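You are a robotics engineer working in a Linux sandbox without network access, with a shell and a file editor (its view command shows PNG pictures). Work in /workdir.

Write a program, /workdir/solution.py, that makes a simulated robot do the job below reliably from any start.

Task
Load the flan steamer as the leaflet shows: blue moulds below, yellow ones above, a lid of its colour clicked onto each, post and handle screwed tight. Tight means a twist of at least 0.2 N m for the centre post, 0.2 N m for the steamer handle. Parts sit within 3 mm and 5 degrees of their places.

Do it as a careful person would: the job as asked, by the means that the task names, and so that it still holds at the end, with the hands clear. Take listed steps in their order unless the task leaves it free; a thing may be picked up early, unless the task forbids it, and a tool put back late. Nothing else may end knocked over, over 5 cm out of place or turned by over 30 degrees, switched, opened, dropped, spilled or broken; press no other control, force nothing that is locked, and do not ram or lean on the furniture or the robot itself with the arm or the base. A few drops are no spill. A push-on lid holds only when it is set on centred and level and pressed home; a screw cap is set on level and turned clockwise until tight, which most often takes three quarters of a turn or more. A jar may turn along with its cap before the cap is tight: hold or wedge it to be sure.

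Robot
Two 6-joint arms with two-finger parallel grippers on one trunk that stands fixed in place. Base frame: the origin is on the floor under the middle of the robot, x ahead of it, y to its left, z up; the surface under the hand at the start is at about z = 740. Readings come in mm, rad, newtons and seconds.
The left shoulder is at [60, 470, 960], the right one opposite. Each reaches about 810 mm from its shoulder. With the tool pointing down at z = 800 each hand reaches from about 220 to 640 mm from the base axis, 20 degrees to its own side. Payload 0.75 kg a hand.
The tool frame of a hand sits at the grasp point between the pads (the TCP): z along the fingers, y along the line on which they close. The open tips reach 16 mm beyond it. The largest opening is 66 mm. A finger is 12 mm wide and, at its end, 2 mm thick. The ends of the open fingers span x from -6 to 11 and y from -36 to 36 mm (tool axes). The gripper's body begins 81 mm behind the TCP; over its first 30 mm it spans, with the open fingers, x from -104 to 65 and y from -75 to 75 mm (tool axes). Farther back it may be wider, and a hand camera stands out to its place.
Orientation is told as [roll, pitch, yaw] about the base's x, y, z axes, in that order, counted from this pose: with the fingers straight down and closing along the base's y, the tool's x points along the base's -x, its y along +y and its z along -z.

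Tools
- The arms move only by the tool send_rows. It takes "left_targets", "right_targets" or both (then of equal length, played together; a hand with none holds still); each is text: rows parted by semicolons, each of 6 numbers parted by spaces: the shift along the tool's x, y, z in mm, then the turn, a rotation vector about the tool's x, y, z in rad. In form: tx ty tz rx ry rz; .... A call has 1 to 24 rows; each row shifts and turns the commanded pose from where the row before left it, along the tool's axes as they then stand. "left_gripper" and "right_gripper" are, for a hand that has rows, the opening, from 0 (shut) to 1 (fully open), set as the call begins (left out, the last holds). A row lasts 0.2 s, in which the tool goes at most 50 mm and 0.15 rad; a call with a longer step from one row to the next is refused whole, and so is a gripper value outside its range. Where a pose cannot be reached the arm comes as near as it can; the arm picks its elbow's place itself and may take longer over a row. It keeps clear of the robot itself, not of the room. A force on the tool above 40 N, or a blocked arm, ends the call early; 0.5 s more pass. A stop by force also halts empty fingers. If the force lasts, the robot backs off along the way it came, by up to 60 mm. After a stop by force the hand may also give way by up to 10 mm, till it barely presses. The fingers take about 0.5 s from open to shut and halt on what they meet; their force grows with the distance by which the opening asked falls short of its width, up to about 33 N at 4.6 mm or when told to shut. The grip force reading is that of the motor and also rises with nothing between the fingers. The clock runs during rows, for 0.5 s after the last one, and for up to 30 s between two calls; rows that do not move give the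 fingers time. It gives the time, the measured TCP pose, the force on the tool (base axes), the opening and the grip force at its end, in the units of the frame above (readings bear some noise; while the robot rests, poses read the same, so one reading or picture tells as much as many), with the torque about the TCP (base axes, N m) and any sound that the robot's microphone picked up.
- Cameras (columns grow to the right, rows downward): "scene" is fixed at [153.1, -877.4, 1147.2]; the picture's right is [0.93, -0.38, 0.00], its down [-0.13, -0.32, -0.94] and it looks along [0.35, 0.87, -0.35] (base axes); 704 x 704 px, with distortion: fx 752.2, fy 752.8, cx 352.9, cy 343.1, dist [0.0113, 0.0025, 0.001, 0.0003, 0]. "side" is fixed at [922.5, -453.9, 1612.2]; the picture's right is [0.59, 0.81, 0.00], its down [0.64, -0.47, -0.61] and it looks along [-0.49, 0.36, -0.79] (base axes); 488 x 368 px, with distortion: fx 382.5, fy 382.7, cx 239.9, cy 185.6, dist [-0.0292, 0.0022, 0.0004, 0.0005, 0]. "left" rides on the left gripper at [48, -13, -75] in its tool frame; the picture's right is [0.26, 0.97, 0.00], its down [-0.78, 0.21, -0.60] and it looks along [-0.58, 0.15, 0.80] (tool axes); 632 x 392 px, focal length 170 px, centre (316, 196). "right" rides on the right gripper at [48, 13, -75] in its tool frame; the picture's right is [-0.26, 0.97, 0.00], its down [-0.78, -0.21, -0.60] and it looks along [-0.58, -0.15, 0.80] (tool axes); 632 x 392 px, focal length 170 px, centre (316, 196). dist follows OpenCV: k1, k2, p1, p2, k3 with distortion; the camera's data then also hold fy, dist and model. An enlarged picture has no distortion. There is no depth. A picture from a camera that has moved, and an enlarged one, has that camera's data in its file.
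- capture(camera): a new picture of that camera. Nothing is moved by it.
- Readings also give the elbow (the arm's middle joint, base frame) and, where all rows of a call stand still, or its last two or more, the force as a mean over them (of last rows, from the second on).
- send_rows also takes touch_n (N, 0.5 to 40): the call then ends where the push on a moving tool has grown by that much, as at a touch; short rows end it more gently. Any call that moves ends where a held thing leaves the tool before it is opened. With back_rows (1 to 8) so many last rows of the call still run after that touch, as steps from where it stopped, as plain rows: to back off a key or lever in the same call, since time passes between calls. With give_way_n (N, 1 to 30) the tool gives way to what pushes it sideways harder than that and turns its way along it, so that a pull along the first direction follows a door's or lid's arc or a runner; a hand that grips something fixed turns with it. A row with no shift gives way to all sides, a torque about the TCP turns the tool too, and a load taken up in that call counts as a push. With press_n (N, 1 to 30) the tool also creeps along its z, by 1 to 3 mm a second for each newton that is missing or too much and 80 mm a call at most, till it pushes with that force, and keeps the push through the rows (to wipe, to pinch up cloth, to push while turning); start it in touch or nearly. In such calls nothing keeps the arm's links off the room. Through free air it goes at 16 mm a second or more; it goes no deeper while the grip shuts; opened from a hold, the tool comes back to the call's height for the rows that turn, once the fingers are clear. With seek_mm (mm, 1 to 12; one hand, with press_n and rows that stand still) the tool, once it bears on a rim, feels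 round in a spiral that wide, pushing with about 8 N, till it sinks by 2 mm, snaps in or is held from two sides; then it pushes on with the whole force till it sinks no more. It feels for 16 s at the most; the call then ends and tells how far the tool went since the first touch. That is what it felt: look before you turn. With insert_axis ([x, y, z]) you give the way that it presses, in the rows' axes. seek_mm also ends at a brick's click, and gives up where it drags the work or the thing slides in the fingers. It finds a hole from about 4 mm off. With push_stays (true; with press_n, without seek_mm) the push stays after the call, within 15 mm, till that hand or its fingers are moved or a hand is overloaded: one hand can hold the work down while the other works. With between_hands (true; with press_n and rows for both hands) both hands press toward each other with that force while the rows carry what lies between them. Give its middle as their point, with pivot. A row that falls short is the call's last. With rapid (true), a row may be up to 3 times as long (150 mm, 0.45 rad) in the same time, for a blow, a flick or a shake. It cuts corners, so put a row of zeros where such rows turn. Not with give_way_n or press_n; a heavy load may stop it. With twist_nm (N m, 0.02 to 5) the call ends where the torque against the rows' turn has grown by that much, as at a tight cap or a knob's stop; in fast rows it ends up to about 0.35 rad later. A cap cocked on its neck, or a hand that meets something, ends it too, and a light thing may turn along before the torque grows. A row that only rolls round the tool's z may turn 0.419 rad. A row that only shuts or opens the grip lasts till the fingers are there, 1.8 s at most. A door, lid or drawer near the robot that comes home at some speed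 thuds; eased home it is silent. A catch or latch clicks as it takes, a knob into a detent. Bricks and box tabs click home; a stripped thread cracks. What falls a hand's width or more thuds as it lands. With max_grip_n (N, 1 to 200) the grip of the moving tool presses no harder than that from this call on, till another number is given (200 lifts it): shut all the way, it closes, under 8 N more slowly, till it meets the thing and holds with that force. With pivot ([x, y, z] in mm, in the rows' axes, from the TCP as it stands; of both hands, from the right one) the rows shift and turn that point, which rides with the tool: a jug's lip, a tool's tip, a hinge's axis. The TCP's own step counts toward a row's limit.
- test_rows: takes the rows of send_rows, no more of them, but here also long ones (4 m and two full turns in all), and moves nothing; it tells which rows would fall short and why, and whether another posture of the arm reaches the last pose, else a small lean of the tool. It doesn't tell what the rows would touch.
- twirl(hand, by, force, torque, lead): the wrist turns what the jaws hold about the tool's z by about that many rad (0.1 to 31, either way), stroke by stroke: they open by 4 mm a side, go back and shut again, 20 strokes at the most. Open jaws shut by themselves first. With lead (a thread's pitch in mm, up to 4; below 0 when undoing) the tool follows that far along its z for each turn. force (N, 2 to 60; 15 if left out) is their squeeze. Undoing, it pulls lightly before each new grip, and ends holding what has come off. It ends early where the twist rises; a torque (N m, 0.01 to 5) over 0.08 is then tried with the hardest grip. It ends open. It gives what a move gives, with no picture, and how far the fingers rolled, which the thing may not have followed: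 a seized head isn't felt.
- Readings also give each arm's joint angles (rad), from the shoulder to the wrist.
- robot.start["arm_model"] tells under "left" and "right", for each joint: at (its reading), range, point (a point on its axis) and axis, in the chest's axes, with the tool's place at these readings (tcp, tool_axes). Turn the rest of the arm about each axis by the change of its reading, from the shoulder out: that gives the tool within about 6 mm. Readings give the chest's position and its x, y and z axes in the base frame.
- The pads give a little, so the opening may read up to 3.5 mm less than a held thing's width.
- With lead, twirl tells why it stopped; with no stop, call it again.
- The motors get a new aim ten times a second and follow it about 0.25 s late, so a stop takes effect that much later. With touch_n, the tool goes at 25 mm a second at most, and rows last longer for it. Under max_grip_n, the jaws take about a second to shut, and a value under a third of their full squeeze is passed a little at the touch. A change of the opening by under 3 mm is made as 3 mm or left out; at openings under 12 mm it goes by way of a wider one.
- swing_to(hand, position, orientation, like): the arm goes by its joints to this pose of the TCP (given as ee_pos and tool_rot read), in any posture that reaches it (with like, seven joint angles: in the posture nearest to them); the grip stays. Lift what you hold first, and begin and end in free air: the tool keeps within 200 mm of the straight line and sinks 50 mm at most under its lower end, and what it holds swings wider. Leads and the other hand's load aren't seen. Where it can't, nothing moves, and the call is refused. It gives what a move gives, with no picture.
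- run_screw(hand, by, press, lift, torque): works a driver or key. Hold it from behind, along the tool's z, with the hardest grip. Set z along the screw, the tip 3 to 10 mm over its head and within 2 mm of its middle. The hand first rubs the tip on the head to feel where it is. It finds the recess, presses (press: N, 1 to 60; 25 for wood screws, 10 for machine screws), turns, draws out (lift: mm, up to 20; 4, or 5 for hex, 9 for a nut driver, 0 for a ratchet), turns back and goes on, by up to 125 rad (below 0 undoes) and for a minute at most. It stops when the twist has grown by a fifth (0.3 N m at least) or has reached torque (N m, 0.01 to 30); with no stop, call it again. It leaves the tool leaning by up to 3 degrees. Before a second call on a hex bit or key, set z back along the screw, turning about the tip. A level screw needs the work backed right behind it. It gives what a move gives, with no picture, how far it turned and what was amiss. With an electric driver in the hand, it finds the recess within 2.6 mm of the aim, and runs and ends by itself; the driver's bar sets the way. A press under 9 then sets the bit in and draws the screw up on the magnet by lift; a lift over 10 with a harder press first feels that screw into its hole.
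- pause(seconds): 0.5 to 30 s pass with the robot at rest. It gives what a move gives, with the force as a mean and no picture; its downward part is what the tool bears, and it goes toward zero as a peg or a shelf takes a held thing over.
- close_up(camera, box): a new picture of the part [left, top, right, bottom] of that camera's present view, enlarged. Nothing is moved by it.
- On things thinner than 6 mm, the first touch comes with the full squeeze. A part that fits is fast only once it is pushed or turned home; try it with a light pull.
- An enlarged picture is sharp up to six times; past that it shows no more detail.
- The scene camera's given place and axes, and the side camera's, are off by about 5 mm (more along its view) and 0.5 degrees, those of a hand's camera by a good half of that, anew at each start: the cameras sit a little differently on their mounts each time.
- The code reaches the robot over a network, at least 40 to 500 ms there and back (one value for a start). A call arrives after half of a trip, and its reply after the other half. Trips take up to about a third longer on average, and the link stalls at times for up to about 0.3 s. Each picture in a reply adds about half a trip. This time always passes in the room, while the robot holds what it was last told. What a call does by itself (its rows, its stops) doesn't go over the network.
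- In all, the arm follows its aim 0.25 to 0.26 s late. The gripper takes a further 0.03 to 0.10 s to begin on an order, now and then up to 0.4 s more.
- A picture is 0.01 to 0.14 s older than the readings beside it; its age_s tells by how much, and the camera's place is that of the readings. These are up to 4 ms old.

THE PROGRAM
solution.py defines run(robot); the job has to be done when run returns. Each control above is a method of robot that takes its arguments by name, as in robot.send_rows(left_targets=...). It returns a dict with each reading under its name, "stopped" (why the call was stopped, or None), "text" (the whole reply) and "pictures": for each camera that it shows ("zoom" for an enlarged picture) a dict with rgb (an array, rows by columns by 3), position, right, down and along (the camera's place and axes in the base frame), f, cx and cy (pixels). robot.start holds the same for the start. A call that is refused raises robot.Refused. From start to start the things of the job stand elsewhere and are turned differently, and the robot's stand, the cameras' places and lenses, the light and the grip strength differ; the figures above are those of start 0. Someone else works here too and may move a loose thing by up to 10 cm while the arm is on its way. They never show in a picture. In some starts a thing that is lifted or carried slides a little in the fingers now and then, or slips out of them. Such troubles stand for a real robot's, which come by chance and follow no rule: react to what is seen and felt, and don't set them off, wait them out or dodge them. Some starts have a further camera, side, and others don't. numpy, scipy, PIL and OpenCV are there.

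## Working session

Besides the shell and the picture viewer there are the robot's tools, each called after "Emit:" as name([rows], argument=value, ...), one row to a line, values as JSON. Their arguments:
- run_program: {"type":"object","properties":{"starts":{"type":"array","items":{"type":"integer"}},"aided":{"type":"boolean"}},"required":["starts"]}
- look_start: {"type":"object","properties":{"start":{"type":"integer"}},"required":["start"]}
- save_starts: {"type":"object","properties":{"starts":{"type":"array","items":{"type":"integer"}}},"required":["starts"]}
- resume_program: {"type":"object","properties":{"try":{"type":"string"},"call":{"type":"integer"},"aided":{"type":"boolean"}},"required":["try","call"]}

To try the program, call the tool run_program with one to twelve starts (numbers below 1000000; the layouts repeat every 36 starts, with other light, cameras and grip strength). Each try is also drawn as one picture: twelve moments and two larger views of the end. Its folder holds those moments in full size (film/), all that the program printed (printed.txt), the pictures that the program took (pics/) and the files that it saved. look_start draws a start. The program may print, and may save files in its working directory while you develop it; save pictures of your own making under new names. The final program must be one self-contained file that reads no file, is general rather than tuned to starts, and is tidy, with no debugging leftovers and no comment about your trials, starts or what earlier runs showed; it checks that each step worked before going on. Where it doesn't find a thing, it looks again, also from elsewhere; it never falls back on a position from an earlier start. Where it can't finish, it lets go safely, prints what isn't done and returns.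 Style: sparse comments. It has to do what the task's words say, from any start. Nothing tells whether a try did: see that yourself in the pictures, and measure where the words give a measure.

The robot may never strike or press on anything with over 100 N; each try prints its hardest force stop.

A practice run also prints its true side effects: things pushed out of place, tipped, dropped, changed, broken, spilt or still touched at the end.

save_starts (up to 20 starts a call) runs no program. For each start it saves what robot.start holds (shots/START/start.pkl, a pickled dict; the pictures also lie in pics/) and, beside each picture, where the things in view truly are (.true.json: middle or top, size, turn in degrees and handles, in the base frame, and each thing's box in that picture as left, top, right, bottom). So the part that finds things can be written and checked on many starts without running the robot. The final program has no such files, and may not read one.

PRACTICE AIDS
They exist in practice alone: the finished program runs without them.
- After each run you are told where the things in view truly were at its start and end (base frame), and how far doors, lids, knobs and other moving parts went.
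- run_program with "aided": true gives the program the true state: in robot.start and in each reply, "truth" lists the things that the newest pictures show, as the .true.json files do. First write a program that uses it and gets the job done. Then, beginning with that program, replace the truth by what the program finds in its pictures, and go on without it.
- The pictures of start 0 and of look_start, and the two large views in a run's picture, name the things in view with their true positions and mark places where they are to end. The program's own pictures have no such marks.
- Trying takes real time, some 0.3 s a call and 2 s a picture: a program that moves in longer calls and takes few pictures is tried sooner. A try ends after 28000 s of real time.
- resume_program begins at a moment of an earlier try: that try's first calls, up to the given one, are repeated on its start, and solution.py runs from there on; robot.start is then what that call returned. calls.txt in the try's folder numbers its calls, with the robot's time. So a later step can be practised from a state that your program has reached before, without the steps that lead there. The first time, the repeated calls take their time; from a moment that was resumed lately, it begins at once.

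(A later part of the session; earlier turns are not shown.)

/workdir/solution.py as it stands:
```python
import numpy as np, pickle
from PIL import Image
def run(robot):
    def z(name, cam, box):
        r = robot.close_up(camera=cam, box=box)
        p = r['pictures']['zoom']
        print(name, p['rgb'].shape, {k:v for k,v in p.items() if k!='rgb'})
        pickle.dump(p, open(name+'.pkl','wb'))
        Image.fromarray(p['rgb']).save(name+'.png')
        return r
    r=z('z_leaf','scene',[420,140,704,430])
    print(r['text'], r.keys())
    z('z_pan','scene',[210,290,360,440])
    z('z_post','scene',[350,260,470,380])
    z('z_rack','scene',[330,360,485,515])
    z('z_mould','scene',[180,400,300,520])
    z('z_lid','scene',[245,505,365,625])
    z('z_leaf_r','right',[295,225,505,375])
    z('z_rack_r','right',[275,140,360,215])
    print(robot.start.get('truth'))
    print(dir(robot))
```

Emit:
run_program(starts=[0], aided=true)

```text
start 0: the program ran to its end; ended at 3 s after 8 calls; force stops 0; side effects: none; picture: runs/002_start0/film.png
truly, at the start (base frame, mm): steamer pan middle [440.0, 80.0, 764.0], turned -90.0 degrees; flan rack middle [510.0, 324.0, 750.0], turned -89.0 degrees; flan mould middle [306.0, 184.0, 762.0], turned -89.0 degrees; flan mould middle [312.0, -145.0, 762.0], turned -89.0 degrees; flan mould middle [359.0, 421.0, 762.0], turned -58.0 degrees; flan rack middle [512.0, -170.0, 750.0], turned -5.0 degrees; flan mould middle [301.0, -53.0, 762.0], turned -88.0 degrees; flan mould middle [301.0, 326.0, 762.0], turned -92.0 degrees; flan mould middle [300.0, -240.0, 762.0], turned -73.0 degrees; flan lid middle [316.0, -363.0, 752.0], turned 139.0 degrees; flan lid middle [578.0, 483.0, 752.0], turned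 -174.0 degrees; flan lid middle [587.0, -368.0, 752.0], turned -104.0 degrees; centre post middle [626.0, 94.0, 803.0], turned -98.0 degrees; flan lid middle [342.0, 598.0, 752.0], turned -42.0 degrees; flan lid middle [460.0, -343.0, 752.0], turned -107.0 degrees; flan lid middle [462.0, 497.0, 752.0], turned -25.0 degrees
truly, at the end (base frame, mm): steamer pan middle [440.0, 80.0, 764.0], turned -90.0 degrees; flan rack middle [510.0, 324.0, 750.0], turned -89.0 degrees; flan mould middle [306.0, 184.0, 762.0], turned -89.0 degrees; flan mould middle [312.0, -145.0, 762.0], turned -89.0 degrees; flan mould middle [359.0, 421.0, 762.0], turned -58.0 degrees; flan rack middle [512.0, -170.0, 750.0], turned -5.0 degrees; flan mould middle [301.0, -53.0, 762.0], turned -88.0 degrees; flan mould middle [301.0, 326.0, 762.0], turned -92.0 degrees; flan mould middle [300.0, -240.0, 762.0], turned -73.0 degrees; flan lid middle [316.0, -363.0, 752.0], turned 139.0 degrees; flan lid middle [578.0, 483.0, 752.0], turned -174.0 degrees; flan lid middle [587.0, -368.0, 752.0], turned -104.0 degrees; centre post middle [626.0, 94.0, 803.0], turned -98.0 degrees; flan lid middle [342.0, 598.0, 752.0], turned -42.0 degrees; flan lid middle [460.0, -343.0, 752.0], turned -107.0 degrees; flan lid middle [462.0, 497.0, 752.0], turned -25.0 degrees
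'size': [164.0, 165.0, 20.0], 'yaw': -89.0, 'tilt': 0, 'foot_top_z': [740.0, 760.0]}, {'name': 'flan mould', 'centre': [306.0, 184.0, 762.0], 'size': [56.0, 56.0, 45.0], 'yaw': -89.0, 'tilt': 0, 'foot_top_z': [740.0, 785.0]}, {'name': 'flan mould', 'centre': [312.0, -145.0, 762.0], 'size': [56.0, 56.0, 45.0], 'yaw': -89.0, 'tilt': 0, 'foot_top_z': [740.0, 785.0]}, {'name': 'flan mould', 'centre': [359.0, 421.0, 762.0], 'size': [56.0, 56.0, 45.0], 'yaw': -58.0, 'tilt': 0, 'foot_top_z': [740.0, 785.0]}, {'name': 'flan rack', 'centre': [512.0, -170.0, 750.0], 'size': [164.0, 165.0, 20.0], 'yaw': -5.0, 'tilt': 0, 'foot_top_z': [740.0, 760.0]}, {'name': 'flan mould', 'centre': [301.0, -53.0, 762.0], 'size': [56.0, 56.0, 45.0], 'yaw': -88.0, 'tilt': 0, 'foot_top_z': [740.0, 785.0]}, {'name': 'flan mould', 'centre': [301.0, 326.0, 762.0], 'size': [56.0, 56.0, 45.0], 'yaw': -92.0, 'tilt': 0, 'foot_top_z': [740.0, 785.0]}, {'name': 'flan mould', 'centre': [300.0, -240.0, 762.0], 'size': [56.0, 56.0, 45.0], 'yaw': -73.0, 'tilt': 0, 'foot_top_z': [740.0, 785.0]}, {'name': 'flan lid', 'centre': [316.0, -363.0, 752.0], 'size': [63.0, 63.0, 25.0], 'yaw': 139.0, 'tilt': 0, 'foot_top_z': [740.0, 765.0]}, {'name': 'flan lid', 'centre': [578.0, 483.0, 752.0], 'size': [63.0, 63.0, 25.0], 'yaw': -174.0, 'tilt': 0, 'foot_top_z': [740.0, 765.0]}, {'name': 'flan lid', 'centre': [587.0, -368.0, 752.0], 'size': [63.0, 63.0, 25.0], 'yaw': -104.0, 'tilt': 0, 'foot_top_z': [740.0, 765.0]}, {'name': 'centre post', 'centre': [626.0, 94.0, 803.0], 'size': [30.0, 30.0, 99.0], 'yaw': -98.0, 'tilt': 0, 'foot_top_z': [754.0, 853.0]}, {'name': 'flan lid', 'centre': [342.0, 598.0, 752.0], 'size': [63.0, 63.0, 25.0], 'yaw': -42.0, 'tilt': 0, 'foot_top_z': [740.0, 765.0]}, {'name': 'flan lid', 'centre': [460.0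, -343.0, 752.0], 'size': [63.0, 63.0, 25.0], 'yaw': -107.0, 'tilt': 0, 'foot_top_z': [740.0, 765.0]}, {'name': 'flan lid', 'centre': [462.0, 497.0, 752.0], 'size': [63.0, 63.0, 25.0], 'yaw': -25.0, 'tilt': 0, 'foot_top_z': [740.0, 765.0]}]
['Refused', '__class__', '__delattr__', '__dict__', '__dir__', '__doc__', '__eq__', '__firstlineno__', '__format__', '__ge__', '__getattr__', '__getattribute__', '__getstate__', '__gt__', '__hash__', '__init__', '__init_subclass__', '__le__', '__lt__', '__module__', '__ne__', '__new__', '__reduce__', '__reduce_ex__', '__repr__', '__setattr__', '__sizeof__', '__static_attributes__', '__str__', '__subclasshook__', '__weakref__', '_answer', '_n', 'start']
```

```bash
cd /workdir; ls -R runs/002_start0 | head -60; head -c 3500 runs/002_start0/printed.txt; cat runs/002_start0/calls.txt
```

```text
runs/002_start0:
calls.txt
film
film.png
pics
printed.txt
solution.py
z_leaf.pkl
z_leaf.png
z_leaf_r.pkl
z_leaf_r.png
z_lid.pkl
z_lid.png
z_mould.pkl
z_mould.png
z_pan.pkl
z_pan.png
z_post.pkl
z_post.png
z_rack.pkl
z_rack.png
z_rack_r.pkl
z_rack_r.png

runs/002_start0/film:
00_0s.png
01_0s.png
02_0s.png
03_0s.png
04_0s.png
05_0s.png
06_3s.png
07_3s.png
08_3s.png
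09_3s.png
10_3s.png
11_3s.png

runs/002_start0/pics:
000_left.json
000_left.png
000_right.json
000_right.png
000_scene.json
000_scene.png
000_side.json
000_side.png
001_zoom.json
001_zoom.png
002_zoom.json
002_zoom.png
003_zoom.json
003_zoom.png
004_zoom.json
004_zoom.png
005_zoom.json
005_zoom.png
006_zoom.json
006_zoom.png
007_zoom.json
z_leaf (704, 704, 3) {'position': array([ 153.1, -877.4, 1147.2]), 'right': array([ 0.927 , -0.3751,  0.    ]), 'down': array([-0.1307, -0.3229, -0.9374]), 'along': array([ 0.3516,  0.8689, -0.3484]), 'f': 1827.6, 'cx': -154.8, 'cy': 493.0, 'age_s': 0.047}
2.43 times; it has an f, cx and cy of its own dict_keys(['stopped', 'text', '2.43 times; it has an f, cx and cy of its own', 'truth', 'pictures'])
z_pan (704, 704, 3) {'position': array([ 153.1, -877.4, 1147.2]), 'right': array([ 0.927 , -0.3751,  0.    ]), 'down': array([-0.1307, -0.3229, -0.9374]), 'along': array([ 0.3516,  0.8689, -0.3484]), 'f': 3530.6, 'cx': 670.5, 'cy': 249.3, 'age_s': 0.026}
z_post (704, 704, 3) {'position': array([ 153.1, -877.4, 1147.2]), 'right': array([ 0.927 , -0.3751,  0.    ]), 'down': array([-0.1307, -0.3229, -0.9374]), 'along': array([ 0.3516,  0.8689, -0.3484]), 'f': 4413.4, 'cx': 17.2, 'cy': 487.3, 'age_s': 0.046}
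z_rack (704, 704, 3) {'position': array([ 153.1, -877.4, 1147.2]), 'right': array([ 0.927 , -0.3751,  0.    ]), 'down': array([-0.1307, -0.3229, -0.9374]), 'along': array([ 0.3516,  0.8689, -0.3484]), 'f': 3418.9, 'cx': 103.9, 'cy': -76.3, 'age_s': 0.052}
z_mould (704, 704, 3) {'position': array([ 153.1, -877.4, 1147.2]), 'right': array([ 0.927 , -0.3751,  0.    ]), 'down': array([-0.1307, -0.3229, -0.9374]), 'along': array([ 0.3516,  0.8689, -0.3484]), 'f': 4416.3, 'cx': 1014.4, 'cy': -333.1, 'age_s': 0.035}
z_lid (704, 704, 3) {'position': array([ 153.1, -877.4, 1147.2]), 'right': array([ 0.927 , -0.3751,  0.    ]), 'down': array([-0.1307, -0.3229, -0.9374]), 'along': array([ 0.3516,  0.8689, -0.3484]), 'f': 4416.3, 'cx': 632.9, 'cy': -946.9, 'age_s': 0.051}
z_leaf_r (392, 632, 3) {'position': array([ 287.2,  -99.1, 1107.5]), 'right': array([ 0.2498,  0.9681, -0.0188]), 'down': array([ 0.7853, -0.1911,  0.5889]), 'along': array([ 0.5665, -0.162 , -0.808 ]), 'f': 444.7, 'cx': 96.5, 'cy': -75.8, 'age_s': 0.022}
z_rack_r (392, 632, 3) {'position': array([ 287.2,  -99.1, 1107.5]), 'right': array([ 0.2498,  0.9681, -0.0188]), 'down': array([ 0.7853, -0.1911,  0.5889]), 'along': array([ 0.5665, -0.162 , -0.808 ]), 'f': 889.3, 'cx': 308.2, 'cy': 292.7, 'age_s': 0.025}
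[{'name': 'steamer pan', 'centre': [440.0, 80.0, 764.0], 'size': [232.0, 194.0, 49.0], 'yaw': -90.0, 'tilt': 0, 'foot_top_z': [740.0, 789.0]}, {'name': 'flan rack', 'centre': [510.0, 324.0, 750.0], 'size': [164.0, 165.0, 20.0], 'yaw': -89.0, 'tilt': 0, 'foot_top_z': [740.0, 760.0]}, {'name': 'flan mould', 'centre': [306.0, 184.0, 762.0], 'size': [56.0, 56.0, 45.0], 'yaw': -89.0, 'tilt': 0, 'foot_top_z': [740.0, 785.0]}, {'name': 'flan mould', 'centre': [312.0, -145.0, 762.0], 'size': [56.0, 56.0, 45.0], 'yaw': -89.0, 'tilt': 0, 'foot_top_z': [740.0, 785.0]}, {'name': 'flan mould', 'centre': [359.0, 421.0, 762.0], 'size': [56.0, 56.0, 45.0], 'yaw': -58.0, 'tilt': 0, 'foot_top_z': [740.0, 785.0]}, {'name': 'flan rack', 'centre': [512.0, -170.0, 750.0], 'size': [164.0, 165.0, 20.0], 'yaw': -5.0, 'tilt': 0, 'foot_top_z': [740.0, 760.0]}, {'name': 'flan mould', 'centre': [301.0, -53.0, 762.0], 'size': [56.0, 56.0, 45.0], 'yaw': -88.0, 'tilt': 0, 'foot_top_z': [740.0, 785.0]}, {'name': 'flan mould', 'centre': [301.0, 326.0, 762.0], 'size': [56.0, 56.0, 45.0], 'yaw': -92.0, 'tilt': 0, 'foot_top_z': [740.0, 785.0]}, {'name': 'flan mould', 'centre': [300.0, -240.0, 762.0], 'size': [56.0, 56.0, 45.0], 'yaw': -73.0, 'tilt': 0, 'foot_top_z': [740.0, 785.0]}, {'name': 'flan lid', 'centre': [3161 0.1 s close_up
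2 0.5 s close_up
3 0.9 s close_up
4 1.3 s close_up
5 1.8 s close_up
6 2.2 s close_up
7 2.7 s close_up
8 3.0 s close_up
```

```bash
cd /workdir/runs/002_start0; python3 -c "
from PIL import Image
W=Image.new('RGB',(704*3,704*2))
for i,n in enumerate(['z_leaf','z_pan','z_post','z_rack','z_mould','z_lid']):
    W.paste(Image.open(n+'.png'),((i%3)*704,(i//3)*704))
W.save('/tmp/a.png')
"
```

```text
(no output)
```

View /tmp/a.png

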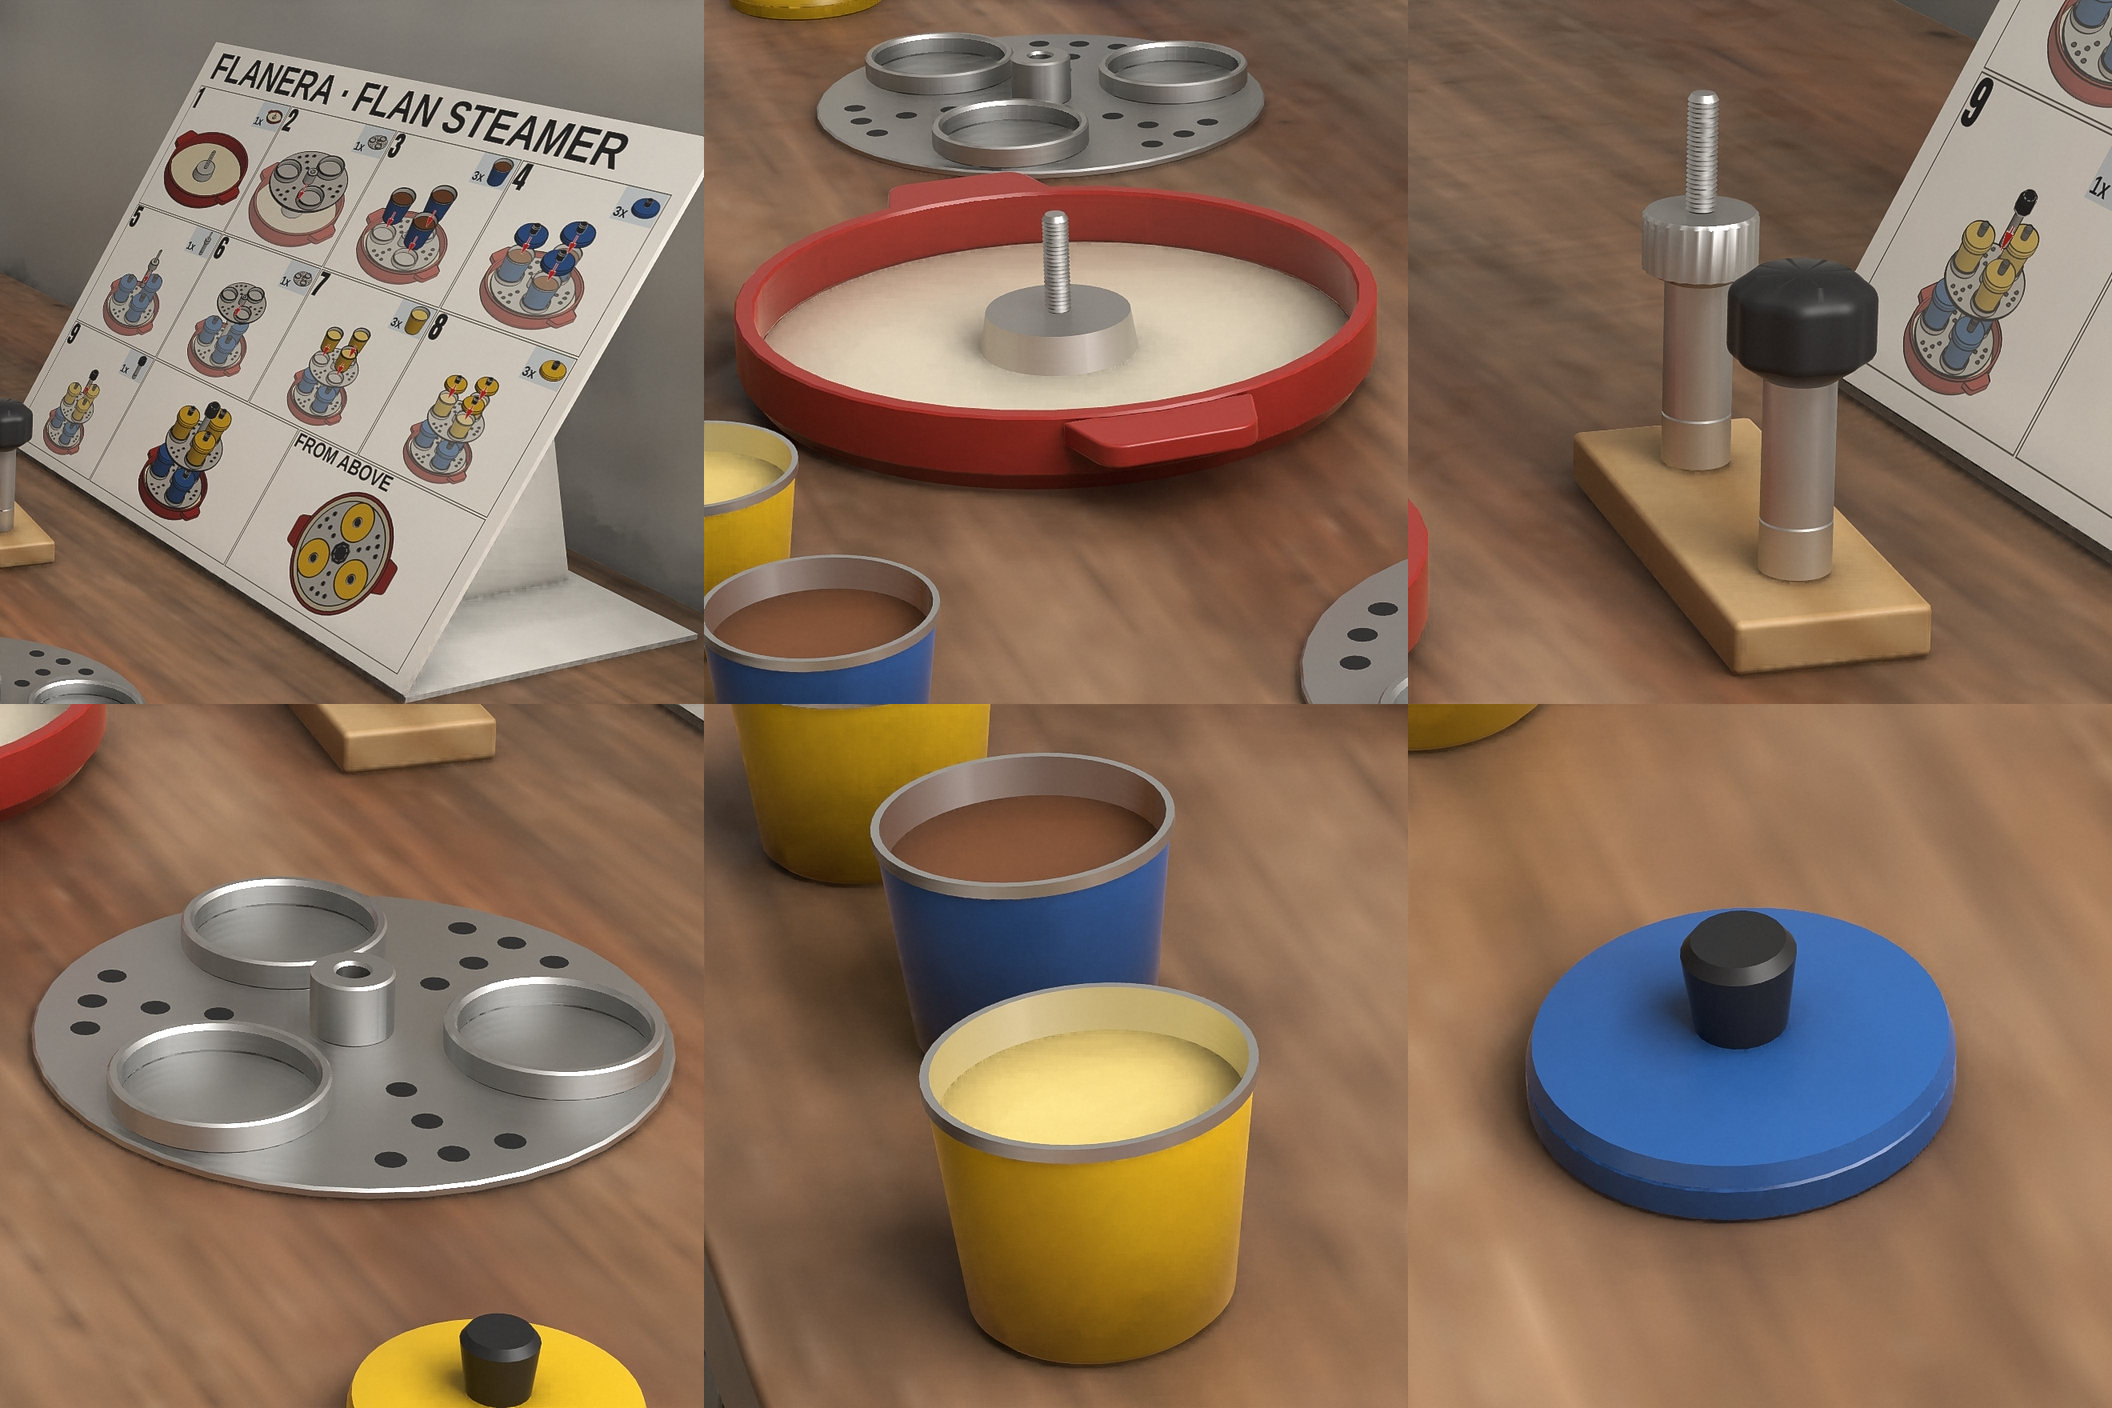

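View /workdir/runs/002_start0/film.png

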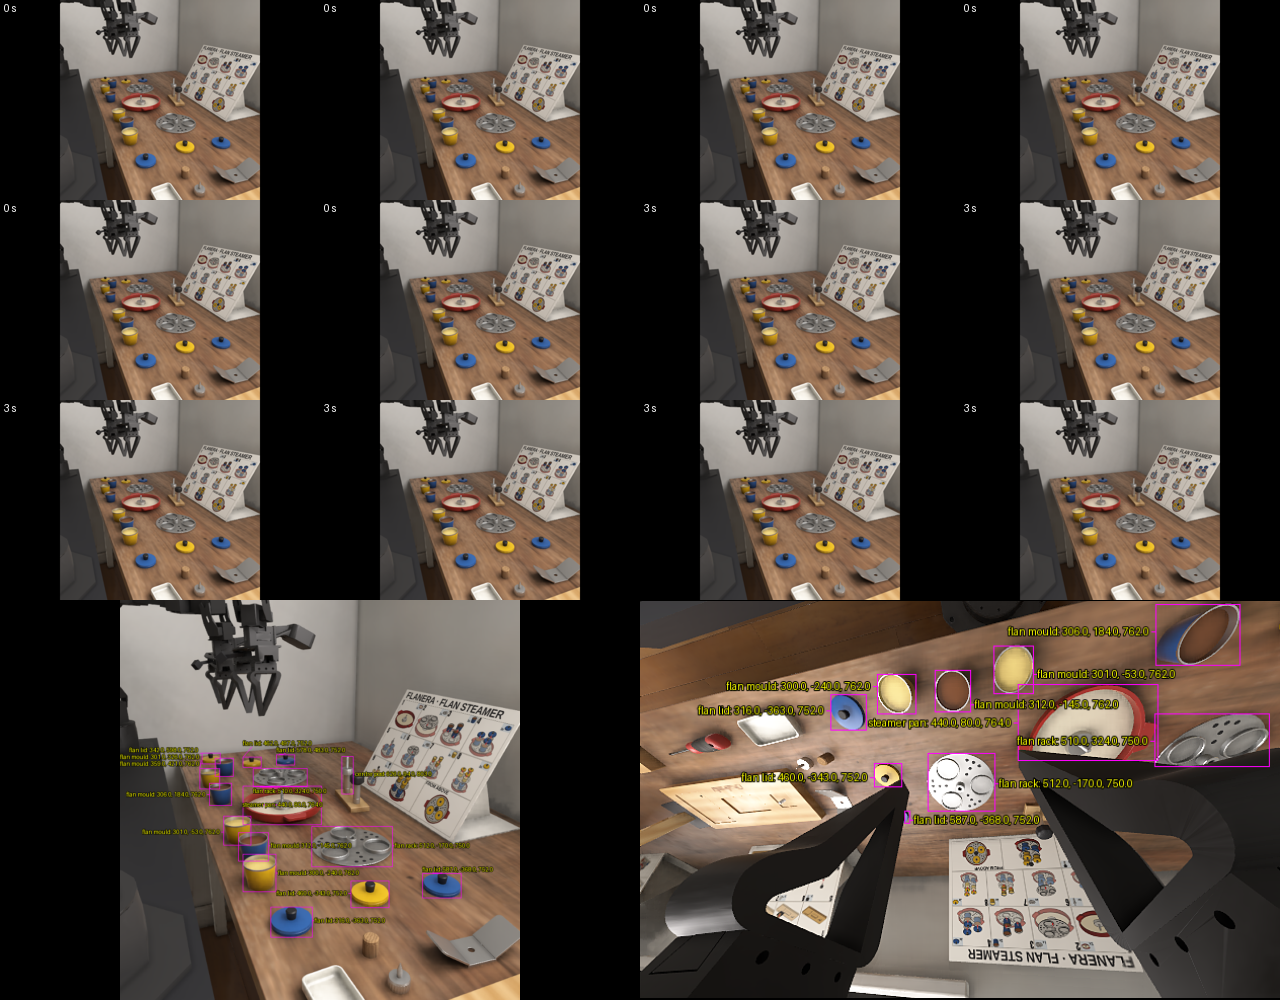

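```bash
mkdir -p /workdir/dev; cd /workdir/dev; cat > base0.py <<'EOF'
import numpy as np, pickle, time
from scipy.spatial.transform import Rotation as Rot
R0 = np.diag([-1., 1., -1.])
def pose(r, h):
    T = np.eye(4); T[:3,:3] = Rot.from_euler('xyz', r[h+'_tool_rot']).as_matrix() @ R0; T[:3,3] = r[h+'_ee_pos']; return T
def mk(p, yaw=0, tilt=0):
    T = np.eye(4); T[:3,:3] = Rot.from_euler('xyz', [0,-tilt,yaw]).as_matrix() @ R0; T[:3,3] = p; return T
def rows_between(A, B, step=30., astep=0.12, nmin=1):
    rv = Rot.from_matrix(A[:3,:3].T @ B[:3,:3]).as_rotvec()
    d = B[:3,3]-A[:3,3]
    n = max(nmin, int(np.ceil(max(np.linalg.norm(d)/step, np.linalg.norm(rv)/astep))))
    rows=[]; R=A[:3,:3]; dR=Rot.from_rotvec(rv/n).as_matrix()
    for i in range(n):
        rows.append(np.r_[R.T@d/n, rv/n]); R=R@dR
    return rows
def txt(rows): return '; '.join(' '.join('%.4f'%v for v in r) for r in rows)
class A:
    def __init__(s, robot, h):
        s.robot=robot; s.h=h; s.r=robot.start; s.cmd=pose(s.r,h); s.log=[]
    def go(s, B, step=30., extra=0, **kw):
        rows=rows_between(s.cmd,B,step)+[np.zeros(6)]*extra
        while rows:
            t=time.time()
            s.r=s.robot.send_rows(**{s.h+'_targets':txt(rows[:24])}, **kw); rows=rows[24:]
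            s.dt=time.time()-t
        s.cmd=B.copy()
        return s.r
    def show(s, tag=''):
        T=pose(s.r,s.h)
        print(tag,'t',s.r['time'],'cmd',s.cmd[:3,3].round(1),'err',(T[:3,3]-s.cmd[:3,3]).round(1),'rot',np.degrees(Rot.from_matrix(T[:3,:3]@s.cmd[:3,:3].T).as_rotvec()).round(2),'F',s.r[s.h+'_wrist_force'],'M',s.r[s.h+'_ft_torque'],'w',s.r[s.h+'_width'],s.r[s.h+'_gripper_force'],s.r['stopped'])
EOF
cat > e1.py <<'EOF'
def run(robot):
    a=A(robot,'left')
    yaw=np.arctan2(80-470,440-60)
    t=time.time()
    r=a.go(mk([440,80,900],yaw)); a.show('pan')
    print(r['text']); print(r.keys(), a.dt, r.get('pictures',{}).keys())
    for i in range(3):
        a.r=robot.pause(seconds=1); a.show('pause')
    print(a.r['text'])
    for i in range(2):
        a.go(a.cmd); a.show('zero')
    for ax in range(3):
        for sgn in [1]*6+[-1]*12+[1]*6:
            B=a.cmd.copy(); B[ax,3]+=sgn*1.0
            a.go(B); a.show('ax%d %d %.2f'%(ax,sgn,a.dt))
    r=robot.test_rows(left_targets='-200 0 0 0 0 0')
    print(r)
    t=time.time(); r=robot.capture(camera='left'); print(time.time()-t, r['text'], r.keys())
EOF
cat base0.py e1.py > ../solution.py
```

```text
(no output)
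```

Emit:
run_program(starts=[0])

```text
start 0: the program ran to its end; ended at 66 s after 80 calls; force stops 0; side effects: none; picture: runs/003_start0/film.png
truly, at the start (base frame, mm): steamer pan middle [440.0, 80.0, 764.0], turned -90.0 degrees; flan rack middle [510.0, 324.0, 750.0], turned -89.0 degrees; flan mould middle [306.0, 184.0, 762.0], turned -89.0 degrees; flan mould middle [312.0, -145.0, 762.0], turned -89.0 degrees; flan mould middle [359.0, 421.0, 762.0], turned -58.0 degrees; flan rack middle [512.0, -170.0, 750.0], turned -5.0 degrees; flan mould middle [301.0, -53.0, 762.0], turned -88.0 degrees; flan mould middle [301.0, 326.0, 762.0], turned -92.0 degrees; flan mould middle [300.0, -240.0, 762.0], turned -73.0 degrees; flan lid middle [316.0, -363.0, 752.0], turned 139.0 degrees; flan lid middle [578.0, 483.0, 752.0], turned -174.0 degrees; flan lid middle [587.0, -368.0, 752.0], turned -104.0 degrees; centre post middle [626.0, 94.0, 803.0], turned -98.0 degrees; flan lid middle [342.0, 598.0, 752.0], turned -42.0 degrees; flan lid middle [460.0, -343.0, 752.0], turned -107.0 degrees; flan lid middle [462.0, 497.0, 752.0], turned -25.0 degrees
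truly, at the end (base frame, mm): steamer pan middle [440.0, 80.0, 764.0], turned -90.0 degrees; flan rack middle [510.0, 324.0, 750.0], turned -89.0 degrees; flan mould middle [306.0, 184.0, 762.0], turned -89.0 degrees; flan mould middle [312.0, -145.0, 762.0], turned -89.0 degrees; flan mould middle [359.0, 421.0, 762.0], turned -58.0 degrees; flan rack middle [512.0, -170.0, 750.0], turned -5.0 degrees; flan mould middle [301.0, -53.0, 762.0], turned -88.0 degrees; flan mould middle [301.0, 326.0, 762.0], turned -92.0 degrees; flan mould middle [300.0, -240.0, 762.0], turned -73.0 degrees; flan lid middle [316.0, -363.0, 752.0], turned 139.0 degrees; flan lid middle [578.0, 483.0, 752.0], turned -174.0 degrees; flan lid middle [587.0, -368.0, 752.0], turned -104.0 degrees; centre post middle [626.0, 94.0, 803.0], turned -98.0 degrees; flan lid middle [342.0, 598.0, 752.0], turned -42.0 degrees; flan lid middle [460.0, -343.0, 752.0], turned -107.0 degrees; flan lid middle [462.0, 497.0, 752.0], turned -25.0 degrees
02.] err [-0.8 -1.2 -6.3] rot [ 0.74  0.72 -0.04] F [4.5, -4.3, -0.1] M [0.08, 0.05, 0.05] w 65.9 0.0 None
ax2 -1 0.59 t 55.5 cmd [440.  80. 901.] err [-0.6 -1.2 -7.5] rot [ 0.57  0.56 -0.04] F [7.2, -7.6, -0.6] M [0.08, 0.03, 0.03] w 65.9 0.1 None
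ax2 -1 1.45 t 56.2 cmd [440.  80. 900.] err [-0.6 -1.2 -6.5] rot [ 0.57  0.56 -0.04] F [1.8, -2.7, -0.4] M [-0.01, -0.04, 0.05] w 65.9 0.0 None
ax2 -1 0.65 t 57.0 cmd [440.  80. 899.] err [-0.6 -1.2 -5.4] rot [ 0.57  0.56 -0.04] F [3.8, -2.5, -0.7] M [0.01, 0.05, 0.01] w 65.9 0.1 None
ax2 -1 0.70 t 57.8 cmd [440.  80. 898.] err [-0.2 -1.5 -4.4] rot [ 0.49  0.48 -0.04] F [4.3, -4.5, -0.9] M [0.06, 0.04, 0.01] w 65.9 0.1 None
ax2 -1 0.63 t 58.6 cmd [440.  80. 897.] err [-0.1 -1.6 -3.4] rot [ 0.45  0.44 -0.04] F [1.3, -1.8, 1.2] M [0.09, 0.05, 0.0] w 65.9 0.1 None
ax2 -1 0.71 t 59.4 cmd [440.  80. 896.] err [ 0.1 -2.  -2.3] rot [ 0.37  0.36 -0.04] F [3.3, -2.8, 0.2] M [0.07, 0.04, 0.03] w 65.9 0.1 None
ax2 -1 0.56 t 60.2 cmd [440.  80. 895.] err [ 0.4 -2.4 -1.7] rot [ 0.21  0.2  -0.04] F [5.1, -4.1, 0.6] M [0.09, 0.05, -0.01] w 65.9 0.1 None
ax2 -1 0.61 t 61.0 cmd [440.  80. 894.] err [ 0.5 -2.5 -1.4] rot [ 0.12  0.12 -0.04] F [4.3, -4.9, 0.8] M [0.09, 0.06, 0.03] w 65.9 0.1 None
ax2 1 1.60 t 61.8 cmd [440.  80. 895.] err [ 0.  -1.9 -3.4] rot [ 0.29  0.28 -0.04] F [5.6, -5.2, 1.2] M [0.0, 0.06, 0.02] w 65.9 0.1 None
ax2 1 0.58 t 62.6 cmd [440.  80. 896.] err [-0.1 -1.7 -4.5] rot [ 0.37  0.36 -0.04] F [3.6, -4.2, -0.2] M [-0.03, -0.09, 0.02] w 65.9 0.0 None
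ax2 1 0.60 t 63.4 cmd [440.  80. 897.] err [-0.2 -1.6 -5.5] rot [0.37 0.36 0.08] F [3.4, -4.0, -0.7] M [-0.04, -0.04, 0.01] w 65.9 0.1 None
ax2 1 0.72 t 64.3 cmd [440.  80. 898.] err [-0.9 -0.9 -6.4] rot [0.57 0.56 0.02] F [2.2, -1.9, -0.3] M [-0.05, -0.06, 0.0] w 65.9 0.3 None
ax2 1 0.68 t 65.1 cmd [440.  80. 899.] err [-1.5 -0.2 -7.4] rot [0.78 0.76 0.02] F [-2.3, 1.7, -2.7] M [-0.04, -0.01, -0.02] w 65.9 0.0 None
ax2 1 0.57 t 65.9 cmd [440.  80. 900.] err [-1.5 -0.2 -8.2] rot [0.7  0.68 0.02] F [-3.0, 3.1, -1.4] M [-0.03, -0.07, 0.03] w 65.9 0.0 None
{'stopped': None, 'text': 'left hand would fall short: row 1 (row 1: the arm is stretched; short by 158.0 mm and 0.0 rad; no clear posture reaches the last pose from here)', 'left hand would fall short': 'row 1 (row 1: the arm is stretched; short by 158.0 mm and 0.0 rad; no clear posture reaches the last pose from here)', 'pictures': {}}
0.8896236419677734 taken dict_keys(['stopped', 'text', 'taken', 'pictures'])
```

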